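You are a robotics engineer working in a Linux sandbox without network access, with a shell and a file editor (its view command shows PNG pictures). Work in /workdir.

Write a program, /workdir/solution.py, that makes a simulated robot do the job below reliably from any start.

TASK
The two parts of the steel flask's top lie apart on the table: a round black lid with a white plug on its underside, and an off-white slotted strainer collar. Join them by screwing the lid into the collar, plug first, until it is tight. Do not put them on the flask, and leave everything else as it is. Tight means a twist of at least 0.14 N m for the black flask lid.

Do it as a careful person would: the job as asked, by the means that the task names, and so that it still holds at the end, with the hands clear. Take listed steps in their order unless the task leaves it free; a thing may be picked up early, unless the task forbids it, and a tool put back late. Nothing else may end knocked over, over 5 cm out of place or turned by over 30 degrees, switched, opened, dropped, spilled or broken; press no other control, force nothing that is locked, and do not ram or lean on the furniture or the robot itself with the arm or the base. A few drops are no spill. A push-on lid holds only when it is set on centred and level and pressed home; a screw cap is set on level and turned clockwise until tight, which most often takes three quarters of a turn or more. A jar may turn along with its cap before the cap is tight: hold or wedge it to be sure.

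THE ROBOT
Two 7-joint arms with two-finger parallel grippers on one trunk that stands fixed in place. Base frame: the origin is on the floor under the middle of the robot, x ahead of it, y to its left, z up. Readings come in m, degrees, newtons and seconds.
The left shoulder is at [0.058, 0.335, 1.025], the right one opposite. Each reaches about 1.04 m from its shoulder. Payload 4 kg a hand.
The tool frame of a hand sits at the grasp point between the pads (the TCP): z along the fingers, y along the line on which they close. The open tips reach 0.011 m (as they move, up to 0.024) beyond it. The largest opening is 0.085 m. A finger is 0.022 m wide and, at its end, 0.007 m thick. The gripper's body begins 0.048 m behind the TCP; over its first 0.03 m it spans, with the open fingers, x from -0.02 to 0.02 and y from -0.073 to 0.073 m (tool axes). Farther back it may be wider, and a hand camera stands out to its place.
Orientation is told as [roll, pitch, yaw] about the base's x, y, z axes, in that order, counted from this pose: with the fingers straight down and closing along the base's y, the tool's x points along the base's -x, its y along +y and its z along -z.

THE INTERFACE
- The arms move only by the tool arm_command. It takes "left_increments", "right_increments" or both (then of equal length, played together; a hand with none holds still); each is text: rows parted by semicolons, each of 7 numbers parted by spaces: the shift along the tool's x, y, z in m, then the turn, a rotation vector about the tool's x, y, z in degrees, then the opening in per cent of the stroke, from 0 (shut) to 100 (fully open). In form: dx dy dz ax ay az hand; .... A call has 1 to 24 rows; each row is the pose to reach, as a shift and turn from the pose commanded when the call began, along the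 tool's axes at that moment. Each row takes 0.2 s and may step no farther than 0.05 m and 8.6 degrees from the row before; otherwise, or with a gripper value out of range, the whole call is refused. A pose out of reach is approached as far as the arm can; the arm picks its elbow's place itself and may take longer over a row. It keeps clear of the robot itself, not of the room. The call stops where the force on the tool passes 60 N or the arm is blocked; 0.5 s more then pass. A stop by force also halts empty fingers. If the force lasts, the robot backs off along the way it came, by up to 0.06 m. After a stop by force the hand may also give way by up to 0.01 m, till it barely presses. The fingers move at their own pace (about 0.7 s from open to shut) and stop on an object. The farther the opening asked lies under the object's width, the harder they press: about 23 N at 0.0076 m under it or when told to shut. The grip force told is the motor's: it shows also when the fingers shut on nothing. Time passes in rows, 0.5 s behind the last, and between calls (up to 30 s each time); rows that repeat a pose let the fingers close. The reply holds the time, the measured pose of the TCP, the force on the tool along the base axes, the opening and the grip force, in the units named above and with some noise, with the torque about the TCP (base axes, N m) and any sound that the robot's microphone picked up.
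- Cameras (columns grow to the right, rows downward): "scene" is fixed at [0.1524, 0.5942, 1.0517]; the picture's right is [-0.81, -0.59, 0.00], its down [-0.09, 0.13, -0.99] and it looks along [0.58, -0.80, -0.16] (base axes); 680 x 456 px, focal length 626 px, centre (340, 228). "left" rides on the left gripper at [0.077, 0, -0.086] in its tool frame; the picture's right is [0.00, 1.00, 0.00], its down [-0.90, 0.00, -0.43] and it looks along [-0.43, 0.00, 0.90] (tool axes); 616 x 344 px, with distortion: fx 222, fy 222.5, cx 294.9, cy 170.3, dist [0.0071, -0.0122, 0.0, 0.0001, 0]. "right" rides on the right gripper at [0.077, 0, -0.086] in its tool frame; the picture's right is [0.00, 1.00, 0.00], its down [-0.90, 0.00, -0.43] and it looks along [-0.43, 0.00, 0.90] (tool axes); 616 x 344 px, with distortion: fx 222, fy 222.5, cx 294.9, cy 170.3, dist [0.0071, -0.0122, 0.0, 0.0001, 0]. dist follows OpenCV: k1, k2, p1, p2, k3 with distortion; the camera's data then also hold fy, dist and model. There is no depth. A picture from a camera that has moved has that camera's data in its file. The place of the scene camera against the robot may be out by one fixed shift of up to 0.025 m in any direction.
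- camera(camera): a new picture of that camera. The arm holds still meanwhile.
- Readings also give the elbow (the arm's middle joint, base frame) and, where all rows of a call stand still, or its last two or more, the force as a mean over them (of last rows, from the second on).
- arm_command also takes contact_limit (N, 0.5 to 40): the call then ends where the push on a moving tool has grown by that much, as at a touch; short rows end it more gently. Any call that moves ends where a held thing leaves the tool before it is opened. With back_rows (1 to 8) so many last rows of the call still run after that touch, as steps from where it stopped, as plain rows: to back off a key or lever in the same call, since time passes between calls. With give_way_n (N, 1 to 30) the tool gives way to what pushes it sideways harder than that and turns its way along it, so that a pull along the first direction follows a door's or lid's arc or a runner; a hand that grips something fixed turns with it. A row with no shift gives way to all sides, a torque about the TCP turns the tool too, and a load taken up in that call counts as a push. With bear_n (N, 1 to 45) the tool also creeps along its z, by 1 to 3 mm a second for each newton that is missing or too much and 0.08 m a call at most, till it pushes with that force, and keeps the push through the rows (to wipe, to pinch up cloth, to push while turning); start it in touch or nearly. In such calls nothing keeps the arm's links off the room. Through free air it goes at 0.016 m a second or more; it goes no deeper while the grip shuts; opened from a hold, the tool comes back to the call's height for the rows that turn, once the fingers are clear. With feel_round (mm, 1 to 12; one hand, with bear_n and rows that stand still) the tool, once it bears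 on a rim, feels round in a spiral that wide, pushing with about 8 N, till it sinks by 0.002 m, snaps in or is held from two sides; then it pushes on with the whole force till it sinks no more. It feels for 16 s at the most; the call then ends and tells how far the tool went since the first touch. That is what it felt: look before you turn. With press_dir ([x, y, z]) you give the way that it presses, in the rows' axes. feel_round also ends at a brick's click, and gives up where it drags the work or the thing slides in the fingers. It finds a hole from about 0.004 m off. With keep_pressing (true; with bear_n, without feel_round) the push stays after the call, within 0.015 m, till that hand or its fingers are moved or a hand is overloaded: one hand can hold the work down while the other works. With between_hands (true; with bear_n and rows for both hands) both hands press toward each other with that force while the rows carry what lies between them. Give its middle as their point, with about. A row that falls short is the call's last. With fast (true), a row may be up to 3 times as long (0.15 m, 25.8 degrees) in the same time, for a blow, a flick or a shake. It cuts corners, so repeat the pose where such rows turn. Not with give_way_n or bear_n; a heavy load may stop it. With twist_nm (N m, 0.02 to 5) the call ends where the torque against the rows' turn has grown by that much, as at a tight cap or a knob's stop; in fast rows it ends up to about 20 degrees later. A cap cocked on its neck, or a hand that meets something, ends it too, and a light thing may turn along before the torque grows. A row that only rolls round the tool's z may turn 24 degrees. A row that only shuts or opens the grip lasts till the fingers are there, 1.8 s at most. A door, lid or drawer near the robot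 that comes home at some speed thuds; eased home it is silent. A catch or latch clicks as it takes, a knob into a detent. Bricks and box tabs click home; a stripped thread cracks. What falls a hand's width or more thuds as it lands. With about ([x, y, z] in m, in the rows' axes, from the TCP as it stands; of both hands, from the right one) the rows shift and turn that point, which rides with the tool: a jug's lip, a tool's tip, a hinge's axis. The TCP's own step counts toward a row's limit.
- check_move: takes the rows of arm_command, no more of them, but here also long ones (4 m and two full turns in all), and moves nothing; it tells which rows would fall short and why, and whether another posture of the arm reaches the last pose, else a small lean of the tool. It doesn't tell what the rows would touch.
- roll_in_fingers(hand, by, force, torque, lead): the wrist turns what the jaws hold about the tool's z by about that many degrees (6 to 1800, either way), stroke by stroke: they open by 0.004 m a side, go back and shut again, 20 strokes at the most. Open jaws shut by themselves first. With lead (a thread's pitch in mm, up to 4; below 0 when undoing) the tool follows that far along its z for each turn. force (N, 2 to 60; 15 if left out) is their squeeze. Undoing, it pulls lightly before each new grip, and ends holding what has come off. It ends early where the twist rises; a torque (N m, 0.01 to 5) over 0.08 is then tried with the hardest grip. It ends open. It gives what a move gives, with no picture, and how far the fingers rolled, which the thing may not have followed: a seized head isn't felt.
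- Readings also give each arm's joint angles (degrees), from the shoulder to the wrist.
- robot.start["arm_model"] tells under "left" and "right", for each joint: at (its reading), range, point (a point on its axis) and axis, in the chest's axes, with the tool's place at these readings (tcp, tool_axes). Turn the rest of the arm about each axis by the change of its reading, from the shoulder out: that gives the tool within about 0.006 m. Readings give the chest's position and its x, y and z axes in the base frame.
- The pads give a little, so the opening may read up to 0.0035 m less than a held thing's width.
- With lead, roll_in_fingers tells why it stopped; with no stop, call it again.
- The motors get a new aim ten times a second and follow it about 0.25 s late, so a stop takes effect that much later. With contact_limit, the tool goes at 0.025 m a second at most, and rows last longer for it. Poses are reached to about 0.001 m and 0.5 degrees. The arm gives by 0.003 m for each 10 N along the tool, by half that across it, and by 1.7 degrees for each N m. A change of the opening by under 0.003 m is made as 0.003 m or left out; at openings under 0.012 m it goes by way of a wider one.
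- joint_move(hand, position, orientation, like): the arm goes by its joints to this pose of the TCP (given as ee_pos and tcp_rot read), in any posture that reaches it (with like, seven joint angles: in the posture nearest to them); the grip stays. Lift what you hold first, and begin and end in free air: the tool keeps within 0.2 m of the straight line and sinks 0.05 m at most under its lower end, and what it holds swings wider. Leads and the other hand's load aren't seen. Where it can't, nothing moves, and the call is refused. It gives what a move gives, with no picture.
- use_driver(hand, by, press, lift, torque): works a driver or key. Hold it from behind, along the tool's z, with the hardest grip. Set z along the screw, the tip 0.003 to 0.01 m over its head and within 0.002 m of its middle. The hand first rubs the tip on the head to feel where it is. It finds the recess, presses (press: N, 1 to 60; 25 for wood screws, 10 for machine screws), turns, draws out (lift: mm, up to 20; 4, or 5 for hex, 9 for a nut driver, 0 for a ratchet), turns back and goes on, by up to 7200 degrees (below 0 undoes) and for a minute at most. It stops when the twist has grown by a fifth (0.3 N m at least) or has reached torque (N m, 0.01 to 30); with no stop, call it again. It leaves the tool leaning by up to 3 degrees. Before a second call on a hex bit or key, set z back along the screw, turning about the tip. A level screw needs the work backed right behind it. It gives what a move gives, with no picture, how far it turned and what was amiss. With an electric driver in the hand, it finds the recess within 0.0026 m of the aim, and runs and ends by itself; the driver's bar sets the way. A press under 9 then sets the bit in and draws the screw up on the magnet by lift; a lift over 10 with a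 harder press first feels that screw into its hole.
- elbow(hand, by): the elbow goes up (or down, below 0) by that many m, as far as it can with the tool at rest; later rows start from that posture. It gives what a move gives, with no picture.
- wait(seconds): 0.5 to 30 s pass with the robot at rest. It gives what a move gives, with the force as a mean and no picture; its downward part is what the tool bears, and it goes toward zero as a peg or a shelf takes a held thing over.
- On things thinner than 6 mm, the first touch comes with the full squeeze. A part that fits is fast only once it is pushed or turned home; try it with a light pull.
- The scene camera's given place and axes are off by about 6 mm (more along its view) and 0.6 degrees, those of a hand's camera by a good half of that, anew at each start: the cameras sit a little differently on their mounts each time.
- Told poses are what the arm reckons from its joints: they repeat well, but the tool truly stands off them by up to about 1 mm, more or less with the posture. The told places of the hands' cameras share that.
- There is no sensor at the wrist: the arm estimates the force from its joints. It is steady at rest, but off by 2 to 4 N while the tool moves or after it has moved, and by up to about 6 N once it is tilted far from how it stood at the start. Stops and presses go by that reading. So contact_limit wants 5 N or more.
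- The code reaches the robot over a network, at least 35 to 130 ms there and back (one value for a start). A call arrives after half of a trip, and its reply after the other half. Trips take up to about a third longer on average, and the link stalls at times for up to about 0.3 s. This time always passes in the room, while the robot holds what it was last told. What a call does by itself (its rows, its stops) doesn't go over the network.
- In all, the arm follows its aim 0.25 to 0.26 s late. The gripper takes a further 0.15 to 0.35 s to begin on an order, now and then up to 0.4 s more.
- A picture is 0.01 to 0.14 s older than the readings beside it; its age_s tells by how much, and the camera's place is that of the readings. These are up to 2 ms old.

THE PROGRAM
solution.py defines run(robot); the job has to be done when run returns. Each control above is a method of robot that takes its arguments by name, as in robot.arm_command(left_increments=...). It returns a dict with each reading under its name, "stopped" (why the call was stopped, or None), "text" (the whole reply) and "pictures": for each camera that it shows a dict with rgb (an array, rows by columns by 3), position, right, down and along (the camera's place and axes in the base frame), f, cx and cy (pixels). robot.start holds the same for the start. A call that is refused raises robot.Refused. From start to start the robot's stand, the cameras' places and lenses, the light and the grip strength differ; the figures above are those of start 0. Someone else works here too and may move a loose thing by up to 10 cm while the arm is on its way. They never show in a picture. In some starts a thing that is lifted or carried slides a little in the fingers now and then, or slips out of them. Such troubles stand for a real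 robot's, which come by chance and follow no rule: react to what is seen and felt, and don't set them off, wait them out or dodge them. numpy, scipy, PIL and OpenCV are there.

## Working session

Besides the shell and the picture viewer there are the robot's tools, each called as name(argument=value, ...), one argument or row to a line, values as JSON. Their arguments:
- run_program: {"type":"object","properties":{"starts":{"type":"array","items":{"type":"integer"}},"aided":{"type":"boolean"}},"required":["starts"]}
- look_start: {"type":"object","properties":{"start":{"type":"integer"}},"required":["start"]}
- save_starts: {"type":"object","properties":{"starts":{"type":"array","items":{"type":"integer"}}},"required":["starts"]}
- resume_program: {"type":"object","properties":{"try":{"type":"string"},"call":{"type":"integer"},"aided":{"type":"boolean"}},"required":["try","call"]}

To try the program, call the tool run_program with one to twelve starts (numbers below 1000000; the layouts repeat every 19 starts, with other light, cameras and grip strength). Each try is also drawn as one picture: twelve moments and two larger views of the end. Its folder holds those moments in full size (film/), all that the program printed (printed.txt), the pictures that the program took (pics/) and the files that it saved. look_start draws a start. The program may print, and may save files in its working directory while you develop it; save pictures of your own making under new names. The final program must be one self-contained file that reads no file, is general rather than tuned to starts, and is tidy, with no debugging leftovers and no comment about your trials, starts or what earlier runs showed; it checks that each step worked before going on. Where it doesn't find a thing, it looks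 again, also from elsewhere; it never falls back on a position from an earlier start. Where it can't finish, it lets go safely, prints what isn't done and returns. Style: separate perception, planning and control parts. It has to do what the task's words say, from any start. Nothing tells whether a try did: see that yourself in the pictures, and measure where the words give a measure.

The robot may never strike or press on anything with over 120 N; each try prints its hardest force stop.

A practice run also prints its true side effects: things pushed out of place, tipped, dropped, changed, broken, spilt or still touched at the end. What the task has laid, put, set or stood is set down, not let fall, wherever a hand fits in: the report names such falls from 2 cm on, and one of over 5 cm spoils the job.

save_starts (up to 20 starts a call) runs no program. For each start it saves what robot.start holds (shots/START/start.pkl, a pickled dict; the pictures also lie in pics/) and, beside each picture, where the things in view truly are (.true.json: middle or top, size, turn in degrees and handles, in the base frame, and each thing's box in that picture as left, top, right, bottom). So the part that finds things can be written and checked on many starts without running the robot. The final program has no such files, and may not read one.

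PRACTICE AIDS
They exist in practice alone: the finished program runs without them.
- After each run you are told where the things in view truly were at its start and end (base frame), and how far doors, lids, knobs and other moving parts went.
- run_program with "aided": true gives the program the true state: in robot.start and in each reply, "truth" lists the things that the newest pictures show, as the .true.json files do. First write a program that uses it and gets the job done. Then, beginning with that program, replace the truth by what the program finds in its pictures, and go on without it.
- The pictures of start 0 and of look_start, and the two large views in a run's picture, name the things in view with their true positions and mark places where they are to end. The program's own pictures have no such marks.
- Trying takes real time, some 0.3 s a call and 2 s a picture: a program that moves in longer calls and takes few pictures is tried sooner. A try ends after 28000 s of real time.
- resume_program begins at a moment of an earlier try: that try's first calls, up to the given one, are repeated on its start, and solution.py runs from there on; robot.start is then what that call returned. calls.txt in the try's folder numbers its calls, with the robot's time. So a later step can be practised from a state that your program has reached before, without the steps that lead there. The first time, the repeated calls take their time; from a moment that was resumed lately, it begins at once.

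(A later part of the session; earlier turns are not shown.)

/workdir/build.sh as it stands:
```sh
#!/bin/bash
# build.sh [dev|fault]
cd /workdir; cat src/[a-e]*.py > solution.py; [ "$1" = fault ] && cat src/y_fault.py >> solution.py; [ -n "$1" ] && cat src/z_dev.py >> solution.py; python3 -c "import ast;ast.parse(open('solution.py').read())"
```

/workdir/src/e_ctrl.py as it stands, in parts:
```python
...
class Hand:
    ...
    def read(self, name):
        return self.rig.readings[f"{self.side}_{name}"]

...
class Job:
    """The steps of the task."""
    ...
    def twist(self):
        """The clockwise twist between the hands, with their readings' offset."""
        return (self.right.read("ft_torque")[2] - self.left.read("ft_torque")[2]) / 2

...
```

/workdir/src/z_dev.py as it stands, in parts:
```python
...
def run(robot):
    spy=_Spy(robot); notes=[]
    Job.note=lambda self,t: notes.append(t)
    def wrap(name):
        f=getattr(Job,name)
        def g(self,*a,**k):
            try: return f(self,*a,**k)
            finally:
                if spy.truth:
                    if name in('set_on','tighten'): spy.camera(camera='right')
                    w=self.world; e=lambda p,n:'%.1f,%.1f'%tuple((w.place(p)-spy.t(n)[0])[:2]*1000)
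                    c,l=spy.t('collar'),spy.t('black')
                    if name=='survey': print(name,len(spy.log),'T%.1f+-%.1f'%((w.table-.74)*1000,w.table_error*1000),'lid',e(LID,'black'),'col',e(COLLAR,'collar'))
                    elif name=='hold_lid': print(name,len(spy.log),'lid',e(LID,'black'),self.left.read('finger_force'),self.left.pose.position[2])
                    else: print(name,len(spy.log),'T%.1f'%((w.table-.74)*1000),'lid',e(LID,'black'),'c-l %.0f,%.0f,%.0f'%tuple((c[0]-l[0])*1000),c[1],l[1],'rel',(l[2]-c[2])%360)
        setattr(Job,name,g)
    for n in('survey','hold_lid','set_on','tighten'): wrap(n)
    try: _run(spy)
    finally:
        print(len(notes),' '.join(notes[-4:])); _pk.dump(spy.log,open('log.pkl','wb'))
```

run_program(
  starts=[100,101,102,103,104,105,106,107,108,109,110,111],
)

```text
start 100: the program ran to its end; ended at 243 s after 138 calls; force stops 0; side effects: none; picture: runs/023_start100/film.png
truly, at the start (base frame, m): white strainer collar middle [0.736, -0.052, 0.758], turned -90.0 degrees; wipe pack lid middle [0.685, -0.255, 0.79], turned to -0.0 degrees (shut 0.0, open 150.0); wet wipe pack middle [0.685, -0.256, 0.766], turned -158.0 degrees; crumpled wipe middle [0.641, -0.052, 0.748], its own corners [[0.618, 0.014, 0.745], [0.59, -0.071, 0.75], [0.662, -0.13, 0.749], [0.656, 0.031, 0.743]], 51% lying open; used toothpick middle [0.697, 0.002, 0.741], turned -114.0 degrees; steel flask middle [0.871, -0.08, 0.846], turned 150.0 degrees; black flask lid middle [0.694, 0.078, 0.752], turned -90.0 degrees; steel cup middle [0.915, -0.373, 0.766], turned -90.0 degrees; water bottle middle [0.919, -0.005, 0.829], turned -90.0 degrees; folded wipe middle [0.796, 0.084, 0.74], its own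 corners [[0.861, 0.148, 0.74], [0.828, -0.014, 0.74], [0.77, 0.008, 0.74], [0.855, 0.143, 0.741]], 63% lying open
truly, at the end (base frame, m): white strainer collar middle [0.692, 0.077, 0.769], turned -85.0 degrees; wipe pack lid middle [0.685, -0.255, 0.79], turned to -0.0 degrees (shut 0.0, open 150.0); wet wipe pack middle [0.685, -0.256, 0.766], turned -158.0 degrees; crumpled wipe middle [0.641, -0.052, 0.748], its own corners [[0.618, 0.014, 0.745], [0.59, -0.071, 0.75], [0.662, -0.13, 0.749], [0.656, 0.031, 0.743]], 51% lying open; steel flask middle [0.871, -0.08, 0.846], turned 150.0 degrees; black flask lid middle [0.692, 0.077, 0.752], turned -95.0 degrees; used toothpick middle [0.697, 0.002, 0.741], turned -114.0 degrees; folded wipe middle [0.796, 0.084, 0.74], its own corners [[0.861, 0.148, 0.74], [0.828, -0.014, 0.74], [0.77, 0.008, 0.74], [0.855, 0.143, 0.741]], 63% lying open; steel cup middle [0.915, -0.373, 0.766], turned -90.0 degrees
truly, parts that move: wipe pack lid turns from 0 (shut) to 150 (open) degrees: -0 at the start, -0 to -0 on the way, -0 at the end; flat remote brighter key slides from 0 (shut) to 1 (open) mm: -0 at the start, -0 to -0 on the way, -0 at the end; flat remote number nine key slides from 0 (shut) to 1 (open) mm: -0 at the start, -0 to -0 on the way, -0 at the end; flat remote number six key slides from 0 (shut) to 1 (open) mm: -0 at the start, -0 to -0 on the way, -0 at the end; flat remote number three key slides from 0 (shut) to 1 (open) mm: -0 at the start, -0 to -0 on the way, -0 at the end; flat remote channel up key slides from 0 (shut) to 1 (open) mm: -0 at the start, -0 to -0 on the way, -0 at the end; flat remote channel down key slides from 0 (shut) to 1 (open) mm: -0 at the start, -0 to -0 on the way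, -0 at the end; flat remote power key slides from 0 (shut) to 1 (open) mm: -0 at the start, -0 to -0 on the way, -0 at the end
Done: tight after 367 degrees, at a twist of 0.75 N m.

start 101: the program ran to its end; ended at 243 s after 146 calls; force stops 0; side effects: none; picture: runs/023_start101/film.png
truly, at the start (base frame, m): white strainer collar middle [0.686, -0.052, 0.758], turned -90.0 degrees; wipe pack lid middle [0.635, -0.255, 0.79], turned to -0.0 degrees (shut 0.0, open 150.0); wet wipe pack middle [0.635, -0.255, 0.766], turned -158.0 degrees; crumpled wipe middle [0.591, -0.052, 0.748], its own corners [[0.568, 0.014, 0.745], [0.54, -0.071, 0.75], [0.613, -0.13, 0.749], [0.606, 0.031, 0.743]], 51% lying open; black flask lid middle [0.644, 0.078, 0.752], turned -90.0 degrees; used toothpick middle [0.647, 0.002, 0.741], turned -114.0 degrees; steel flask middle [0.821, -0.08, 0.846], turned 150.0 degrees; folded wipe middle [0.746, 0.084, 0.74], its own corners [[0.811, 0.148, 0.74], [0.778, -0.014, 0.74], [0.72, 0.008, 0.74], [0.805, 0.144, 0.741]], 63% lying open; steel cup middle [0.865, -0.373, 0.766], turned -90.0 degrees
truly, at the end (base frame, m): white strainer collar middle [0.641, 0.075, 0.769], turned -86.0 degrees; wipe pack lid middle [0.635, -0.255, 0.79], turned to -0.0 degrees (shut 0.0, open 150.0); wet wipe pack middle [0.635, -0.255, 0.766], turned -158.0 degrees; steel flask middle [0.821, -0.08, 0.846], turned 150.0 degrees; crumpled wipe middle [0.591, -0.052, 0.748], its own corners [[0.568, 0.014, 0.745], [0.54, -0.071, 0.75], [0.613, -0.13, 0.749], [0.606, 0.031, 0.743]], 51% lying open; black flask lid middle [0.641, 0.075, 0.752], turned -98.0 degrees; steel cup middle [0.865, -0.373, 0.766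], turned -90.0 degrees; used toothpick middle [0.647, 0.002, 0.741], turned -114.0 degrees; folded wipe middle [0.746, 0.084, 0.74], its own corners [[0.811, 0.148, 0.74], [0.778, -0.014, 0.74], [0.72, 0.008, 0.74], [0.805, 0.144, 0.741]], 63% lying open; water bottle middle [0.869, -0.004, 0.829], turned -90.0 degrees; blue bottle cap middle [1.011, -0.134, 0.898], turned -90.0 degrees
truly, parts that move: wipe pack lid turns from 0 (shut) to 150 (open) degrees: -0 at the start, -0 to -0 on the way, -0 at the end; flat remote brighter key slides from 0 (shut) to 1 (open) mm: -0 at the start, -0 to -0 on the way, -0 at the end; flat remote number nine key slides from 0 (shut) to 1 (open) mm: -0 at the start, -0 to -0 on the way, -0 at the end; flat remote number six key slides from 0 (shut) to 1 (open) mm: -0 at the start, -0 to -0 on the way, -0 at the end; flat remote channel up key slides from 0 (shut) to 1 (open) mm: -0 at the start, -0 to -0 on the way, -0 at the end; flat remote channel down key slides from 0 (shut) to 1 (open) mm: -0 at the start, -0 to -0 on the way, -0 at the end; flat remote number three key slides from 0 (shut) to 1 (open) mm: -0 at the start, -0 to -0 on the way, -0 at the end; flat remote power key slides from 0 (shut) to 1 (open) mm: -0 at the start, -0 to -0 on the way, -0 at the end
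Done: tight after 369 degrees, at a twist of 0.50 N m.

start 102: the program ran to its end; ended at 254 s after 162 calls; force stops 0; side effects: none; picture: runs/023_start102/film.png
truly, at the start (base frame, m): white strainer collar middle [0.736, -0.002, 0.758], turned -90.0 degrees; wipe pack lid middle [0.685, -0.205, 0.79], turned to -0.0 degrees (shut 0.0, open 150.0); wet wipe pack middle [0.685, -0.206, 0.766], turned -158.0 degrees; black flask lid middle [0.694, 0.128, 0.752], turned -90.0 degrees; crumpled wipe middle [0.641, -0.002, 0.748], its own corners [[0.618, 0.064, 0.745], [0.59, -0.021, 0.75], [0.663, -0.08, 0.749], [0.656, 0.081, 0.743]], 51% lying open; used toothpick middle [0.698, 0.052, 0.741], turned -114.0 degrees; folded wipe middle [0.796, 0.134, 0.74], its own corners [[0.861, 0.198, 0.74], [0.828, 0.036, 0.74], [0.77, 0.058, 0.74], [0.855, 0.193, 0.741]], 63% lying open
truly, at the end (base frame, m): 
truly, parts that move: wipe pack lid turns from 0 (shut) to 150 (open) degrees: -0 at the start, -0 to -0 on the way, -0 at the end; flat remote channel up key slides from 0 (shut) to 1 (open) mm: -0 at the start, -0 to -0 on the way, -0 at the end; flat remote channel down key slides from 0 (shut) to 1 (open) mm: -0 at the start, -0 to -0 on the way, -0 at the end; flat remote mute key slides from 0 (shut) to 1 (open) mm: -0 at the start, -0 to -0 on the way, -0 at the end; flat remote back key slides from 0 (shut) to 1 (open) mm: -0 at the start, -0 to -0 on the way, -0 at the end; flat remote brighter key slides from 0 (shut) to 1 (open) mm: -0 at the start, -0 to -0 on the way, -0 at the end; flat remote number nine key slides from 0 (shut) to 1 (open) mm: -0 at the start, -0 to -0 on the way, -0 at the end; flat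 remote number six key slides from 0 (shut) to 1 (open) mm: -0 at the start, -0 to -0 on the way, -0 at the end
Done: tight after 366 degrees, at a twist of 0.75 N m.

start 103: the program ran to its end; ended at 239 s after 145 calls; force stops 0; side effects: none; picture: runs/023_start103/film.png
truly, at the start (base frame, m): white strainer collar middle [0.736, -0.052, 0.758], turned -90.0 degrees; wipe pack lid middle [0.685, -0.255, 0.79], turned to -0.0 degrees (shut 0.0, open 150.0); crumpled wipe middle [0.641, -0.052, 0.748], its own corners [[0.618, 0.014, 0.745], [0.59, -0.071, 0.75], [0.662, -0.13, 0.749], [0.656, 0.031, 0.743]], 51% lying open; wet wipe pack middle [0.685, -0.256, 0.766], turned -158.0 degrees; black flask lid middle [0.694, 0.078, 0.752], turned -90.0 degrees; used toothpick middle [0.697, 0.002, 0.741], turned -114.0 degrees; steel flask middle [0.871, -0.08, 0.846], turned 150.0 degrees; folded wipe middle [0.796, 0.084, 0.74], its own corners [[0.861, 0.148, 0.74], [0.828, -0.014, 0.74], [0.77, 0.008, 0.74], [0.855, 0.143, 0.741]], 63% lying open
truly, at the end (base frame, m): 
truly, parts that move: wipe pack lid turns from 0 (shut) to 150 (open) degrees: -0 at the start, -0 to -0 on the way, -0 at the end; flat remote brighter key slides from 0 (shut) to 1 (open) mm: -0 at the start, -0 to -0 on the way, -0 at the end; flat remote number nine key slides from 0 (shut) to 1 (open) mm: -0 at the start, -0 to -0 on the way, -0 at the end; flat remote number six key slides from 0 (shut) to 1 (open) mm: -0 at the start, -0 to -0 on the way, -0 at the end; flat remote number three key slides from 0 (shut) to 1 (open) mm: -0 at the start, -0 to -0 on the way, -0 at the end; flat remote channel up key slides from 0 (shut)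 to 1 (open) mm: -0 at the start, -0 to -0 on the way, -0 at the end; flat remote channel down key slides from 0 (shut) to 1 (open) mm: -0 at the start, -0 to -0 on the way, -0 at the end; flat remote power key slides from 0 (shut) to 1 (open) mm: -0 at the start, -0 to -0 on the way, -0 at the end
Done: tight after 369 degrees, at a twist of 0.69 N m.

start 104: the program ran to its end; ended at 249 s after 151 calls; force stops 0; side effects: none; picture: runs/023_start104/film.png
truly, at the start (base frame, m): white strainer collar middle [0.686, -0.052, 0.758], turned -90.0 degrees; wipe pack lid middle [0.635, -0.255, 0.79], turned to -0.0 degrees (shut 0.0, open 150.0); black flask lid middle [0.644, 0.078, 0.752], turned -90.0 degrees; wet wipe pack middle [0.635, -0.255, 0.766], turned -158.0 degrees; used toothpick middle [0.647, 0.002, 0.741], turned -114.0 degrees; crumpled wipe middle [0.591, -0.052, 0.748], its own corners [[0.568, 0.014, 0.745], [0.54, -0.071, 0.75], [0.613, -0.13, 0.749], [0.606, 0.031, 0.743]], 51% lying open; folded wipe middle [0.746, 0.084, 0.74], its own corners [[0.811, 0.148, 0.74], [0.778, -0.014, 0.74], [0.72, 0.008, 0.74], [0.805, 0.144, 0.741]], 63% lying open; steel flask middle [0.821, -0.08, 0.846], turned 150.0 degrees; water bottle middle [0.869, -0.004, 0.829], turned -90.0 degrees
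truly, at the end (base frame, m): 
truly, parts that move: wipe pack lid turns from 0 (shut) to 150 (open) degrees: -0 at the start, -0 to -0 on the way, -0 at the end; flat remote brighter key slides from 0 (shut) to 1 (open) mm: -0 at the start, -0 to -0 on the way, -0 at the end; flat remote number nine key slides from 0 (shut) to 1 (open) mm: -0 at the start, -0 to -0 on the way, -0 at the end; flat remote channel up key slides from 0 (shut) to 1 (open) mm: -0 at the start, -0 to -0 on the way, -0 at the end; flat remote channel down key slides from 0 (shut) to 1 (open) mm: -0 at the start, -0 to -0 on the way, -0 at the end; flat remote mute key slides from 0 (shut) to 1 (open) mm: -0 at the start, -0 to -0 on the way, -0 at the end; flat remote number three key slides from 0 (shut) to 1 (open) mm: -0 at the start, -0 to -0 on the way, -0 at the end; flat remote power key slides from 0 (shut) to 1 (open) mm: -0 at the start, -0 to -0 on the way, -0 at the end
Done: tight after 364 degrees, at a twist of 0.46 N m.

start 105: the program ran to its end; ended at 245 s after 145 calls; force stops 0; side effects: none; picture: runs/023_start105/film.png
truly, at the start (base frame, m): white strainer collar middle [0.736, -0.002, 0.758], turned -90.0 degrees; wipe pack lid middle [0.685, -0.205, 0.79], turned to -0.0 degrees (shut 0.0, open 150.0); wet wipe pack middle [0.685, -0.206, 0.766], turned -158.0 degrees; crumpled wipe middle [0.641, -0.002, 0.748], its own corners [[0.618, 0.064, 0.745], [0.59, -0.021, 0.75], [0.663, -0.08, 0.749], [0.656, 0.081, 0.743]], 51% lying open; black flask lid middle [0.694, 0.128, 0.752], turned -90.0 degrees; used toothpick middle [0.698, 0.052, 0.741], turned -114.0 degrees; steel flask middle [0.871, -0.03, 0.846], turned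 150.0 degrees; folded wipe middle [0.796, 0.134, 0.74], its own corners [[0.861, 0.198, 0.74], [0.828, 0.036, 0.74], [0.77, 0.058, 0.74], [0.855, 0.193, 0.741]], 63% lying open
truly, at the end (base frame, m): white strainer collar middle [0.692, 0.126, 0.769], turned -86.0 degrees; wipe pack lid middle [0.685, -0.205, 0.79], turned to -0.0 degrees (shut 0.0, open 150.0); wet wipe pack middle [0.685, -0.206, 0.766], turned -158.0 degrees; black flask lid middle [0.692, 0.126, 0.752], turned -96.0 degrees; crumpled wipe middle [0.641, -0.002, 0.748], its own corners [[0.618, 0.064, 0.745], [0.59, -0.021, 0.75], [0.663, -0.08, 0.749], [0.656, 0.081, 0.743]], 51% lying open; folded wipe middle [0.796, 0.134, 0.74], its own corners [[0.861, 0.198, 0.74], [0.828, 0.036, 0.74], [0.77, 0.058, 0.74], [0.855, 0.193, 0.741]], 63% lying open; steel flask middle [0.871, -0.03, 0.846], turned 150.0 degrees; steel cup middle [0.915, -0.323, 0.766], turned -90.0 degrees; used toothpick middle [0.698, 0.052, 0.741], turned -114.0 degrees
truly, parts that move: wipe pack lid turns from 0 (shut) to 150 (open) degrees: -0 at the start, -0 to -0 on the way, -0 at the end; flat remote channel up key slides from 0 (shut) to 1 (open) mm: -0 at the start, -0 to -0 on the way, -0 at the end; flat remote channel down key slides from 0 (shut) to 1 (open) mm: -0 at the start, -0 to -0 on the way, -0 at the end; flat remote mute key slides from 0 (shut) to 1 (open) mm: -0 at the start, -0 to -0 on the way, -0 at the end; flat remote back key slides from 0 (shut) to 1 (open) mm: -0 at the start, -0 to -0 on the way, -0 at the end; flat remote brighter key slides from 0 (shut) to 1 (open) mm: -0 at the start, -0 to -0 on the way, -0 at the end; flat remote number nine key slides from 0 (shut) to 1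 (open) mm: -0 at the start, -0 to -0 on the way, -0 at the end; flat remote number six key slides from 0 (shut) to 1 (open) mm: -0 at the start, -0 to -0 on the way, -0 at the end
Done: tight after 371 degrees, at a twist of 0.64 N m.

start 106: the program ran to its end; ended at 254 s after 139 calls; force stops 0; side effects: none; picture: runs/023_start106/film.png
truly, at the start (base frame, m): white strainer collar middle [0.736, -0.052, 0.758], turned -90.0 degrees; wipe pack lid middle [0.685, -0.255, 0.79], turned to -0.0 degrees (shut 0.0, open 150.0); wet wipe pack middle [0.685, -0.255, 0.766], turned -158.0 degrees; crumpled wipe middle [0.641, -0.052, 0.748], its own corners [[0.618, 0.014, 0.745], [0.59, -0.071, 0.75], [0.663, -0.13, 0.749], [0.656, 0.031, 0.743]], 51% lying open; black flask lid middle [0.694, 0.078, 0.752], turned -90.0 degrees; steel flask middle [0.871, -0.08, 0.846], turned 150.0 degrees; folded wipe middle [0.796, 0.084, 0.74], its own corners [[0.861, 0.148, 0.74], [0.828, -0.014, 0.74], [0.77, 0.008, 0.74], [0.855, 0.144, 0.741]], 63% lying open
truly, at the end (base frame, m): white strainer collar middle [0.693, 0.077, 0.769], turned -86.0 degrees; wipe pack lid middle [0.685, -0.255, 0.79], turned to -0.0 degrees (shut 0.0, open 150.0); wet wipe pack middle [0.685, -0.255, 0.766], turned -158.0 degrees; crumpled wipe middle [0.641, -0.052, 0.748], its own corners [[0.618, 0.014, 0.745], [0.59, -0.071, 0.75], [0.663, -0.13, 0.749], [0.656, 0.031, 0.743]], 51% lying open; steel flask middle [0.871, -0.08, 0.846], turned 150.0 degrees; black flask lid middle [0.693, 0.077, 0.752], turned -96.0 degrees; used toothpick middle [0.697, 0.002, 0.741], turned -114.0 degrees; folded wipe middle [0.796, 0.084, 0.74], its own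 corners [[0.861, 0.148, 0.74], [0.828, -0.014, 0.74], [0.77, 0.008, 0.74], [0.855, 0.144, 0.741]], 63% lying open; steel cup middle [0.915, -0.373, 0.766], turned -90.0 degrees
truly, parts that move: wipe pack lid turns from 0 (shut) to 150 (open) degrees: -0 at the start, -0 to -0 on the way, -0 at the end; flat remote brighter key slides from 0 (shut) to 1 (open) mm: -0 at the start, -0 to -0 on the way, -0 at the end; flat remote number nine key slides from 0 (shut) to 1 (open) mm: -0 at the start, -0 to -0 on the way, -0 at the end; flat remote number six key slides from 0 (shut) to 1 (open) mm: -0 at the start, -0 to -0 on the way, -0 at the end; flat remote number three key slides from 0 (shut) to 1 (open) mm: -0 at the start, -0 to -0 on the way, -0 at the end; flat remote channel up key slides from 0 (shut) to 1 (open) mm: -0 at the start, -0 to -0 on the way, -0 at the end; flat remote channel down key slides from 0 (shut) to 1 (open) mm: -0 at the start, -0 to -0 on the way, -0 at the end; flat remote power key slides from 0 (shut) to 1 (open) mm: -0 at the start, -0 to -0 on the way, -0 at the end
Done: tight after 358 degrees, at a twist of 0.62 N m.

start 107: the program ran to its end; ended at 253 s after 152 calls; force stops 0; side effects: none; picture: runs/023_start107/film.png
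truly, at the start (base frame, m): white strainer collar middle [0.736, -0.052, 0.758], turned -90.0 degrees; wipe pack lid middle [0.685, -0.255, 0.79], turned to -0.0 degrees (shut 0.0, open 150.0); black flask lid middle [0.694, 0.078, 0.752], turned -90.0 degrees; wet wipe pack middle [0.685, -0.256, 0.766], turned -158.0 degrees; crumpled wipe middle [0.641, -0.052, 0.748], its own corners [[0.618, 0.014, 0.745], [0.59, -0.071, 0.75], [0.662, -0.13, 0.749], [0.656, 0.031, 0.743]], 51% lying open; used toothpick middle [0.697, 0.002, 0.741], turned -114.0 degrees; folded wipe middle [0.796, 0.084, 0.74], its own corners [[0.861, 0.148, 0.74], [0.828, -0.014, 0.74], [0.77, 0.008, 0.74], [0.855, 0.143, 0.741]], 63% lying open
truly, at the end (base frame, m): 
truly, parts that move: wipe pack lid turns from 0 (shut) to 150 (open) degrees: -0 at the start, -0 to -0 on the way, -0 at the end; flat remote brighter key slides from 0 (shut) to 1 (open) mm: -0 at the start, -0 to -0 on the way, -0 at the end; flat remote number nine key slides from 0 (shut) to 1 (open) mm: -0 at the start, -0 to -0 on the way, -0 at the end; flat remote number six key slides from 0 (shut) to 1 (open) mm: -0 at the start, -0 to -0 on the way, -0 at the end; flat remote channel up key slides from 0 (shut) to 1 (open) mm: -0 at the start, -0 to -0 on the way, -0 at the end; flat remote channel down key slides from 0 (shut) to 1 (open) mm: -0 at the start, -0 to -0 on the way, -0 at the end; flat remote number three key slides from 0 (shut) to 1 (open) mm: -0 at the start, -0 to -0 on the way, -0 at the end; flat remote power key slides from 0 (shut) to 1 (open) mm: -0 at the start, -0 to -0 on the way, -0 at the end
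Done: tight after 370 degrees, at a twist of 0.56 N m.

start 108: the program ran to its end; ended at 246 s after 152 calls; force stops 0; side effects: none; picture: runs/023_start108/film.png
truly, at the start (base frame, m): white strainer collar middle [0.736, -0.052, 0.758], turned -90.0 degrees; wipe pack lid middle [0.685, -0.255, 0.79], turned to -0.0 degrees (shut 0.0, open 150.0); wet wipe pack middle [0.685, -0.256, 0.766], turned -158.0 degrees; crumpled wipe middle [0.641, -0.052, 0.748], its own corners [[0.618, 0.014, 0.745], [0.59, -0.071, 0.75], [0.662, -0.13, 0.749], [0.656, 0.031, 0.743]], 51% lying open; black flask lid middle [0.694, 0.078, 0.752], turned -90.0 degrees; used toothpick middle [0.697, 0.002, 0.741], turned -114.0 degrees; folded wipe middle [0.796, 0.084, 0.74], its own corners [[0.861, 0.148, 0.74], [0.828, -0.014, 0.74], [0.77, 0.008, 0.74], [0.855, 0.143, 0.741]], 63% lying open; steel flask middle [0.871, -0.08, 0.846], turned 150.0 degrees
truly, at the end (base frame, m): white strainer collar middle [0.69, 0.076, 0.769], turned -81.0 degrees; wipe pack lid middle [0.685, -0.255, 0.79], turned to -0.0 degrees (shut 0.0, open 150.0); wet wipe pack middle [0.685, -0.256, 0.766], turned -158.0 degrees; crumpled wipe middle [0.641, -0.052, 0.748], its own corners [[0.618, 0.014, 0.745], [0.59, -0.071, 0.75], [0.662, -0.13, 0.749], [0.656, 0.031, 0.743]], 51% lying open; steel flask middle [0.871, -0.08, 0.846], turned 150.0 degrees; black flask lid middle [0.69, 0.076, 0.752], turned -95.0 degrees; used toothpick middle [0.697, 0.002, 0.741], turned -114.0 degrees; folded wipe middle [0.796, 0.084, 0.74], its own corners [[0.861, 0.148, 0.74], [0.828, -0.014, 0.74], [0.77, 0.008, 0.74], [0.855, 0.143, 0.741]], 63% lying open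; steel cup middle [0.915, -0.373, 0.766], turned -90.0 degrees
truly, parts that move: wipe pack lid turns from 0 (shut) to 150 (open) degrees: -0 at the start, -0 to -0 on the way, -0 at the end; flat remote brighter key slides from 0 (shut) to 1 (open) mm: -0 at the start, -0 to -0 on the way, -0 at the end; flat remote number nine key slides from 0 (shut) to 1 (open) mm: -0 at the start, -0 to -0 on the way, -0 at the end; flat remote number six key slides from 0 (shut) to 1 (open) mm: -0 at the start, -0 to -0 on the way, -0 at the end; flat remote number three key slides from 0 (shut) to 1 (open) mm: -0 at the start, -0 to -0 on the way, -0 at the end; flat remote channel up key slides from 0 (shut) to 1 (open) mm: -0 at the start, -0 to -0 on the way, -0 at the end; flat remote channel down key slides from 0 (shut) to 1 (open) mm: -0 at the start, -0 to -0 on the way, -0 at the end; flat remote power key slides from 0 (shut) to 1 (open) mm: -0 at the start, -0 to -0 on the way, -0 at the end
Done: tight after 368 degrees, at a twist of 0.43 N m.

start 109: the program ran to its end; ended at 242 s after 147 calls; force stops 0; side effects: none; picture: runs/023_start109/film.png
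truly, at the start (base frame, m): white strainer collar middle [0.736, -0.052, 0.758], turned -90.0 degrees; wipe pack lid middle [0.685, -0.255, 0.79], turned to -0.0 degrees (shut 0.0, open 150.0); black flask lid middle [0.694, 0.078, 0.752], turned -90.0 degrees; wet wipe pack middle [0.685, -0.256, 0.766], turned -158.0 degrees; crumpled wipe middle [0.641, -0.052, 0.748], its own corners [[0.618, 0.014, 0.745], [0.59, -0.071, 0.75], [0.662, -0.13, 0.749], [0.656, 0.031, 0.743]], 51% lying open; used toothpick middle [0.697, 0.002, 0.741], turned -114.0 degrees; folded wipe middle [0.796, 0.084, 0.74], its own corners [[0.861, 0.148, 0.74], [0.828, -0.014, 0.74], [0.77, 0.008, 0.74], [0.855, 0.143, 0.741]], 63% lying open; steel flask middle [0.871, -0.08, 0.846], turned 150.0 degrees
truly, at the end (base frame, m): white strainer collar middle [0.691, 0.077, 0.769], turned -82.0 degrees; wipe pack lid middle [0.685, -0.255, 0.79], turned to -0.0 degrees (shut 0.0, open 150.0); wet wipe pack middle [0.685, -0.256, 0.766], turned -158.0 degrees; crumpled wipe middle [0.641, -0.052, 0.748], its own corners [[0.618, 0.014, 0.745], [0.59, -0.071, 0.75], [0.662, -0.13, 0.749], [0.656, 0.031, 0.743]], 51% lying open; steel flask middle [0.871, -0.08, 0.846], turned 150.0 degrees; black flask lid middle [0.691, 0.077, 0.752], turned -96.0 degrees; used toothpick middle [0.697, 0.002, 0.741], turned -114.0 degrees; folded wipe middle [0.796, 0.084, 0.74], its own corners [[0.861, 0.148, 0.74], [0.828, -0.014, 0.74], [0.77, 0.008, 0.74], [0.855, 0.143, 0.741]], 63% lying open; steel cup middle [0.915, -0.373, 0.766], turned -90.0 degrees
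truly, parts that move: wipe pack lid turns from 0 (shut) to 150 (open) degrees: -0 at the start, -0 to -0 on the way, -0 at the end; flat remote brighter key slides from 0 (shut) to 1 (open) mm: -0 at the start, -0 to -0 on the way, -0 at the end; flat remote number nine key slides from 0 (shut) to 1 (open) mm: -0 at the start, -0 to -0 on the way, -0 at the end; flat remote number six key slides from 0 (shut) to 1 (open) mm: -0 at the start, -0 to -0 on the way, -0 at the end; flat remote number three key slides from 0 (shut) to 1 (open) mm: -0 at the start, -0 to -0 on the way, -0 at the end; flat remote channel up key slides from 0 (shut) to 1 (open) mm: -0 at the start, -0 to -0 on the way, -0 at the end; flat remote channel down key slides from 0 (shut) to 1 (open) mm: -0 at the start, -0 to -0 on the way, -0 at the end; flat remote power key slides from 0 (shut) to 1 (open) mm: -0 at the start, -0 to -0 on the way, -0 at the end
Done: tight after 367 degrees, at a twist of 0.62 N m.

start 110: the program ran to its end; ended at 237 s after 141 calls; force stops 0; side effects: none; picture: runs/023_start110/film.png
truly, at the start (base frame, m): white strainer collar middle [0.736, -0.052, 0.758], turned -90.0 degrees; wipe pack lid middle [0.685, -0.255, 0.79], turned to -0.0 degrees (shut 0.0, open 150.0); wet wipe pack middle [0.685, -0.255, 0.766], turned -158.0 degrees; black flask lid middle [0.694, 0.078, 0.752], turned -90.0 degrees; crumpled wipe middle [0.641, -0.052, 0.748], its own corners [[0.618, 0.014, 0.745], [0.59, -0.071, 0.75], [0.663, -0.13, 0.749], [0.656, 0.031, 0.743]], 51% lying open; folded wipe middle [0.796, 0.084, 0.74], its own corners [[0.861, 0.148, 0.74], [0.828, -0.014, 0.74], [0.77, 0.008, 0.74], [0.855, 0.144, 0.741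]], 63% lying open; used toothpick middle [0.697, 0.002, 0.741], turned -114.0 degrees; steel flask middle [0.871, -0.08, 0.846], turned 150.0 degrees
truly, at the end (base frame, m): white strainer collar middle [0.693, 0.077, 0.769], turned -85.0 degrees; wipe pack lid middle [0.685, -0.255, 0.79], turned to -0.0 degrees (shut 0.0, open 150.0); wet wipe pack middle [0.685, -0.255, 0.766], turned -158.0 degrees; crumpled wipe middle [0.641, -0.052, 0.748], its own corners [[0.618, 0.014, 0.745], [0.59, -0.071, 0.75], [0.663, -0.13, 0.749], [0.656, 0.031, 0.743]], 51% lying open; steel flask middle [0.871, -0.08, 0.846], turned 150.0 degrees; black flask lid middle [0.693, 0.077, 0.752], turned -95.0 degrees; used toothpick middle [0.697, 0.002, 0.741], turned -114.0 degrees; folded wipe middle [0.796, 0.084, 0.74], its own corners [[0.861, 0.148, 0.74], [0.828, -0.014, 0.74], [0.77, 0.008, 0.74], [0.855, 0.144, 0.741]], 63% lying open; steel cup middle [0.915, -0.373, 0.766], turned -90.0 degrees
truly, parts that move: wipe pack lid turns from 0 (shut) to 150 (open) degrees: -0 at the start, -0 to -0 on the way, -0 at the end; flat remote brighter key slides from 0 (shut) to 1 (open) mm: -0 at the start, -0 to -0 on the way, -0 at the end; flat remote number nine key slides from 0 (shut) to 1 (open) mm: -0 at the start, -0 to -0 on the way, -0 at the end; flat remote number six key slides from 0 (shut) to 1 (open) mm: -0 at the start, -0 to -0 on the way, -0 at the end; flat remote number three key slides from 0 (shut) to 1 (open) mm: -0 at the start, -0 to -0 on the way, -0 at the end; flat remote channel up key slides from 0 (shut) to 1 (open) mm: -0 at the start, -0 to -0 on the way, -0 at the end; flat remote channel down key slides from 0 (shut) to 1 (open) mm: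 -0 at the start, -0 to -0 on the way, -0 at the end; flat remote power key slides from 0 (shut) to 1 (open) mm: -0 at the start, -0 to -0 on the way, -0 at the end
Done: tight after 364 degrees, at a twist of 0.82 N m.

start 111: the program ran to its end; ended at 252 s after 156 calls; force stops 0; side effects: none; picture: runs/023_start111/film.png
truly, at the start (base frame, m): white strainer collar middle [0.736, -0.052, 0.758], turned -90.0 degrees; wipe pack lid middle [0.685, -0.255, 0.79], turned to -0.0 degrees (shut 0.0, open 150.0); wet wipe pack middle [0.685, -0.255, 0.766], turned -158.0 degrees; crumpled wipe middle [0.641, -0.052, 0.748], its own corners [[0.618, 0.014, 0.745], [0.59, -0.071, 0.75], [0.663, -0.13, 0.749], [0.656, 0.031, 0.743]], 51% lying open; black flask lid middle [0.694, 0.078, 0.752], turned -90.0 degrees; used toothpick middle [0.697, 0.002, 0.741], turned -114.0 degrees
truly, at the end (base frame, m): white strainer collar middle [0.692, 0.077, 0.769], turned -85.0 degrees; wipe pack lid middle [0.685, -0.255, 0.79], turned to -0.0 degrees (shut 0.0, open 150.0); wet wipe pack middle [0.685, -0.255, 0.766], turned -158.0 degrees; crumpled wipe middle [0.641, -0.052, 0.748], its own corners [[0.618, 0.014, 0.745], [0.59, -0.071, 0.75], [0.663, -0.13, 0.749], [0.656, 0.031, 0.743]], 51% lying open; steel flask middle [0.871, -0.08, 0.846], turned 150.0 degrees; black flask lid middle [0.692, 0.077, 0.752], turned -96.0 degrees; used toothpick middle [0.697, 0.002, 0.741], turned -114.0 degrees; folded wipe middle [0.796, 0.084, 0.74], its own corners [[0.861, 0.148, 0.74], [0.828, -0.014, 0.74], [0.77, 0.008, 0.74], [0.855, 0.144, 0.741]], 63% lying open; steel cup middle [0.915, -0.373, 0.766], turned -90.0 degrees
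truly, parts that move: wipe pack lid turns from 0 (shut) to 150 (open) degrees: -0 at the start, -0 to -0 on the way, -0 at the end; flat remote brighter key slides from 0 (shut) to 1 (open) mm: -0 at the start, -0 to -0 on the way, -0 at the end; flat remote number nine key slides from 0 (shut) to 1 (open) mm: -0 at the start, -0 to -0 on the way, -0 at the end; flat remote number six key slides from 0 (shut) to 1 (open) mm: -0 at the start, -0 to -0 on the way, -0 at the end; flat remote channel up key slides from 0 (shut) to 1 (open) mm: -0 at the start, -0 to -0 on the way, -0 at the end; flat remote channel down key slides from 0 (shut) to 1 (open) mm: -0 at the start, -0 to -0 on the way, -0 at the end; flat remote mute key slides from 0 (shut) to 1 (open) mm: -0 at the start, -0 to -0 on the way, -0 at the end; flat remote number three key slides from 0 (shut) to 1 (open) mm: -0 at the start, -0 to -0 on the way, -0 at the end
Done: tight after 369 degrees, at a twist of 0.54 N m.
```

```bash
cd /workdir; cp solution.py old/final_v3.py; for d in runs/019_* runs/020_* runs/021_* runs/022_*; do echo -n "$d: "; grep -E '^(set_on|tighten)' $d/printed.txt | sed 's/.*rel //' | tr '\n' ' '; tail -2 $d/printed.txt | tr '\n' ' ' | sed 's/Done: tight after//; s/degrees, at a twist of//'; echo; done; ls runs/023_start102/pics | tail -3
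python3 - <<'E'
import glob,cv2,numpy as np
t=[]
for s in(102,103,104,107,108,109):
    f=sorted(glob.glob(f'/workdir/runs/023_start{s}/pics/*right.png'))[-1]
    im=cv2.imread(f); im=cv2.resize(im[70:270,150:450],None,fx=1.6,fy=1.6,interpolation=cv2.INTER_CUBIC); cv2.putText(im,str(s),(5,25),0,.8,(0,0,255),2); t.append(im)
cv2.imwrite('/workdir/pics/end.jpg',np.vstack([np.hstack(t[:3]),np.hstack(t[3:])]))
E
```

```text
runs/019_start22: 347.0 347.0  369  0.44 N m. 17 24:-0.10 23:0.28 7:0.47 4:0.44 
runs/019_start31: 350.0 350.0  368  0.47 N m. 17 24:-0.07 24:0.26 5:0.72 4:0.47 
runs/019_start37: 344.0 343.0  370  0.43 N m. 17 24:-0.04 22:0.15 10:0.53 2:0.43 
runs/019_start38: 348.0 3.0  389  0.78 N m. 18 24:0.11 23:0.36 3:0.68 4:0.78 
runs/019_start39: 344.0 345.0  373  0.70 N m. 17 24:0.02 24:0.21 10:0.42 5:0.70 
runs/019_start40: 350.0 350.0 Not done: the lid is not screwed tight into the collar, because the collar does not sit on the lid. 17 24:0.15 24:0.29 5:0.48 2:0.75 
runs/019_start41: 351.0 351.0 Not done: the lid is not screwed tight into the collar, because the right hand fell short of a pose. 16 24:-0.04 24:0.26 14:0.61 2:0.71 
runs/019_start42: 349.0 350.0  363  0.58 N m. 16 24:-0.09 24:0.14 23:0.41 5:0.58 
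runs/019_start43: 348.0 349.0  358  0.59 N m. 16 24:0.07 24:0.12 19:0.58 2:0.59 
runs/019_start44: 349.0 349.0 Not done: the lid is not screwed tight into the collar, because the collar does not sit on the lid. 16 24:-0.02 24:0.07 24:0.42 9:0.77 
runs/020_start45: 349.0 350.0  355  0.61 N m. 16 24:0.11 24:0.13 17:0.61 4:0.61 
runs/020_start46: 349.0 349.0  363  0.65 N m. 16 24:-0.01 24:0.10 23:0.42 4:0.65 
runs/020_start47: 350.0 350.0  368  0.77 N m. 17 24:0.15 23:0.30 5:0.98 4:0.77 
runs/020_start48: 350.0 349.0  364  0.74 N m. 16 24:-0.01 23:-0.01 22:0.54 7:0.74 
runs/020_start49: 350.0 350.0  370  0.63 N m. 17 24:0.02 23:0.32 8:0.70 2:0.63 
runs/020_start50: 350.0 350.0  369  0.74 N m. 17 24:0.10 23:0.26 7:0.84 4:0.74 
runs/020_start51: 350.0 350.0  366  0.65 N m. 17 24:0.07 22:-0.25 5:0.77 3:0.65 
runs/020_start52: 350.0 350.0  368  1.03 N m. 17 24:0.13 23:-0.04 7:1.07 4:1.03 
runs/021_start45: 350.0 350.0  363  0.73 N m. 17 24:0.12 22:0.07 2:0.94 2:0.73 
runs/021_start46: 333.0 320.0 321.0  361  0.71 N m. 16 24:0.02 24:0.17 23:0.43 3:0.71 
runs/021_start48: 276.0 Not done: the lid is not screwed tight into the collar, because the collar is not to be seen. 0  
runs/021_start49: 337.0 329.0 329.0  369  0.47 N m. 17 24:0.11 24:0.28 6:0.42 3:0.47 
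runs/021_start50: 348.0 331.0 332.0  365  0.49 N m. 17 24:0.04 22:0.14 5:0.49 2:0.49 
runs/021_start52: 349.0 348.0  371  0.52 N m. 17 24:0.01 22:0.23 11:0.51 3:0.52 
runs/022_start45: 343.0 343.0  366  0.85 N m. 17 24:-0.00 23:0.29 7:0.46 2:0.85 
runs/022_start46: 341.0 342.0  361  0.43 N m. 17 24:0.07 22:0.38 3:0.57 2:0.43 
runs/022_start47: 350.0 350.0  369  0.70 N m. 17 24:0.02 23:0.24 8:0.74 2:0.70 
runs/022_start48: 349.0 349.0  361  0.53 N m. 16 24:0.09 24:0.13 20:0.62 6:0.53 
runs/022_start49: 349.0 348.0  365  0.59 N m. 17 24:0.12 24:0.17 4:0.46 2:0.59 
runs/022_start50: 2.0 2.0  369  0.75 N m. 17 24:0.05 24:0.14 9:0.49 4:0.75 
064_right.png
189_right.json
189_right.png
```

View /workdir/runs/023_start102/film.png

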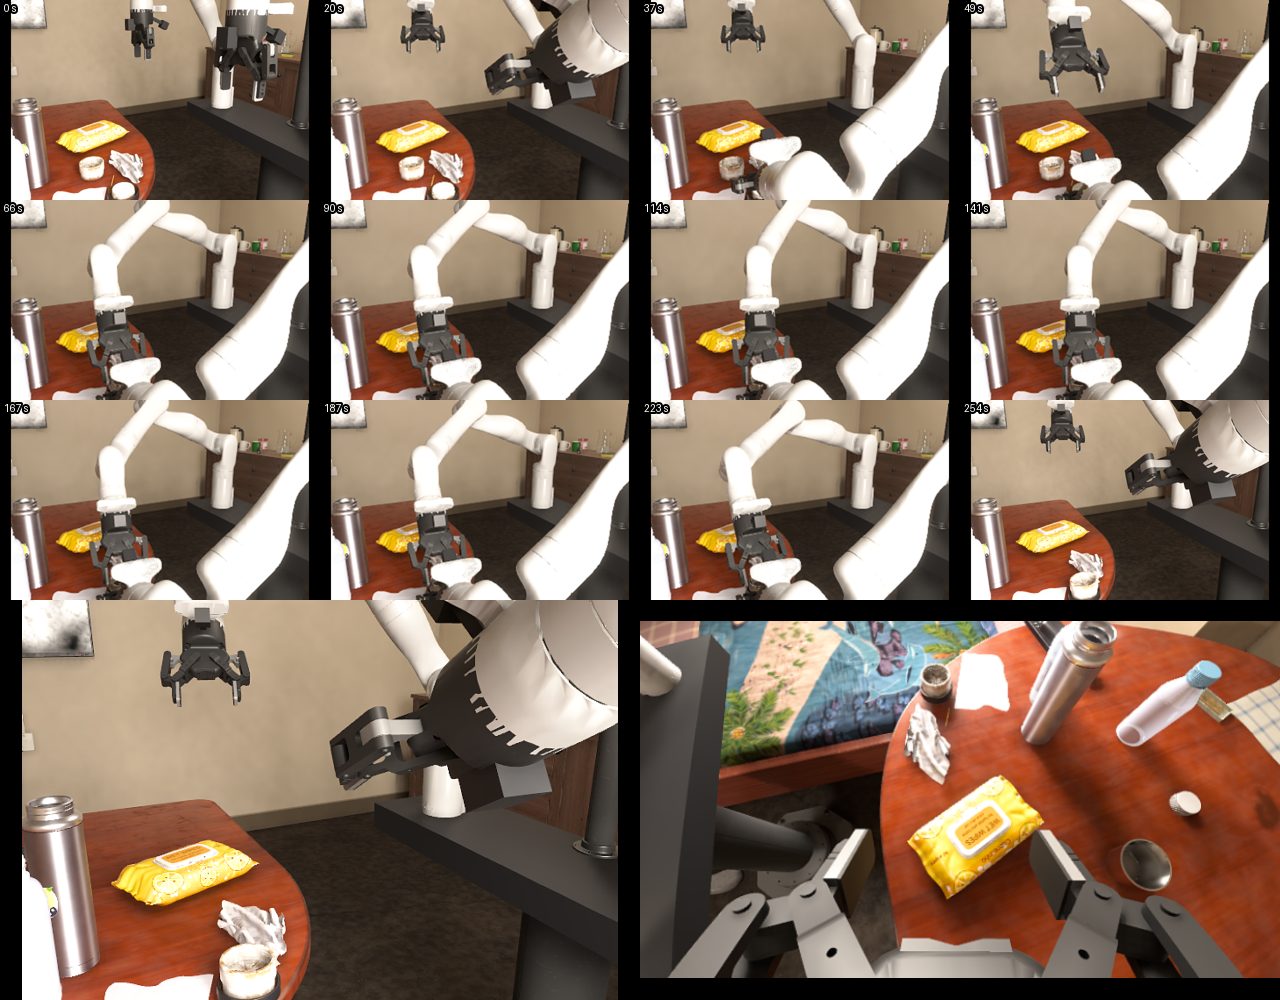

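View /workdir/pics/end.jpg

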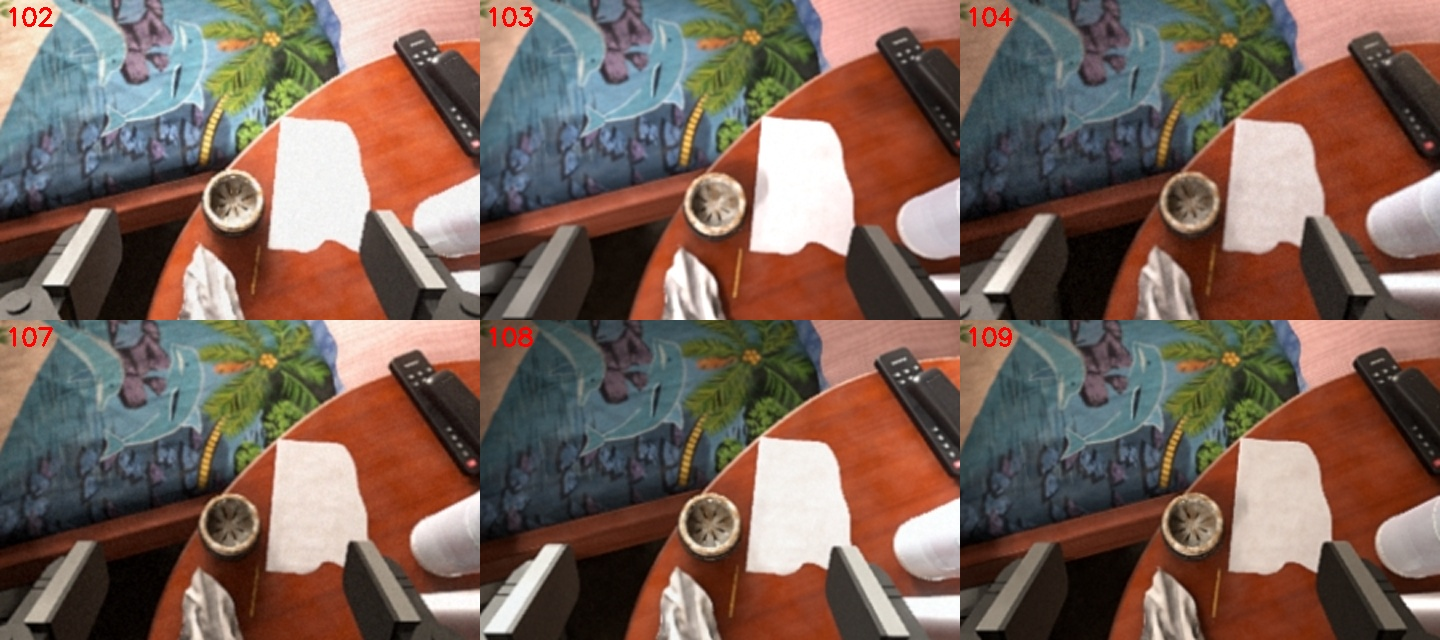

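```bash
cd /workdir && for s in 102 108 109 111; do echo == $s; cat runs/023_start$s/printed.txt; done; tail -32 runs/023_start108/calls.txt | cut -c1-170
```

```text
== 102
Done: tight after 366 degrees, at a twist of 0.75 N m.
== 108
Done: tight after 368 degrees, at a twist of 0.43 N m.
== 109
Done: tight after 367 degrees, at a twist of 0.62 N m.
== 111
Done: tight after 369 degrees, at a twist of 0.54 N m.
121 194.5 s arm_command
122 195.7 s arm_command
123 197.2 s arm_command
124 199.0 s arm_command
125 203.0 s arm_command
126 203.8 s arm_command
127 204.5 s arm_command
128 205.7 s arm_command
129 207.2 s arm_command
130 209.0 s arm_command
131 211.8 s arm_command
132 212.6 s arm_command
133 214.1 s arm_command
134 214.8 s arm_command
135 215.9 s arm_command
136 217.9 s arm_command
137 219.8 s arm_command
138 220.9 s arm_command
139 222.4 s arm_command
140 223.1 s arm_command
141 225.1 s arm_command
142 227.4 s arm_command
143 230.2 s joint_move
144 231.4 s arm_command
145 233.9 s arm_command
146 235.9 s joint_move
147 236.0 s check_move
148 239.1 s arm_command
149 239.8 s arm_command
150 239.9 s camera
151 245.5 s joint_move
152 246.4 s arm_command
```

```bash
cd /workdir && python3 - <<'E'
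import json,glob,numpy as np
end={100:(-85,-95),101:(-86,-98),105:(-86,-96),106:(-86,-96),108:(-81,-95),109:(-82,-96),110:(-85,-95),111:(-85,-96)}
for s,(c,l) in end.items():
    out=[]
    for f in sorted(glob.glob(f'runs/023_start{s}/pics/*_right.json')):
        d=json.load(open(f)); out.append((d['position'][2],np.degrees(np.arctan2(d['right'][1],d['right'][0]))))
    low=[a for z,a in out if z<0.96]
    rel0=low[0]-low[-1]
    print(s,'collar turned by %.0f while carried'%-rel0,' start rel %.0f'%(rel0%360),' end rel',(l-c)%360,' travel %.0f'%(360+((l-c)-rel0+180)%360-180))
E
cmp solution.py old/final_v3.py && echo same; grep -n '#' solution.py | cut -c1-130; grep -nE 'open\(|pickle|truth|note' solution.py; wc -l solution.py
```

```text
100 collar turned by 10 while carried  start rel 350  end rel 350  travel 360
101 collar turned by 11 while carried  start rel 349  end rel 348  travel 359
105 collar turned by 10 while carried  start rel 350  end rel 350  travel 360
106 collar turned by 10 while carried  start rel 350  end rel 350  travel 360
108 collar turned by 10 while carried  start rel 350  end rel 346  travel 356
109 collar turned by 10 while carried  start rel 350  end rel 346  travel 356
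110 collar turned by 10 while carried  start rel 350  end rel 350  travel 360
111 collar turned by 10 while carried  start rel 350  end rel 349  travel 359
same
16:# The two parts (m); heights count from the face that they stand on.
40:# ---------------------------------------------------------------- perception
379:# ------------------------------------------------------------------ planning
386:# A hand's azimuth points from its fingers to its wrist; its lean counts from upright.
393:# Joint angles that leave every joint room for the work.
396:# Stations high over the work (x, y, azimuth, lean): out of the other hand's way, and to look from.
537:# ------------------------------------------------------------------- control
724:    # Looking
793:    # Gripping
839:    # Setting the collar on
899:    # Screwing
957 solution.py
```

```bash
cd /workdir && python3 - <<'E'
s=open('src/z_dev.py').read()
s=s.replace("""    for n in('survey',""","""    rg=Job.regrip; k=[0]
    def regrip(self,side):
        if spy.truth and (k[0]<2 or self.turned>310):
            spy.camera(camera='right'); c,l=spy.t('collar'),spy.t('black'); notes.append('%.0f:rel%d/%.2f'%(self.turned,(l[2]-c[2])%360,self.twist()))
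        k[0]+=1; return rg(self,side)
    Job.regrip=regrip
    for n in('survey',""").replace("notes[-4:]","notes")
open('src/z_dev.py','w').write(s)
E
./build.sh dev
```

```text
(no output)
```

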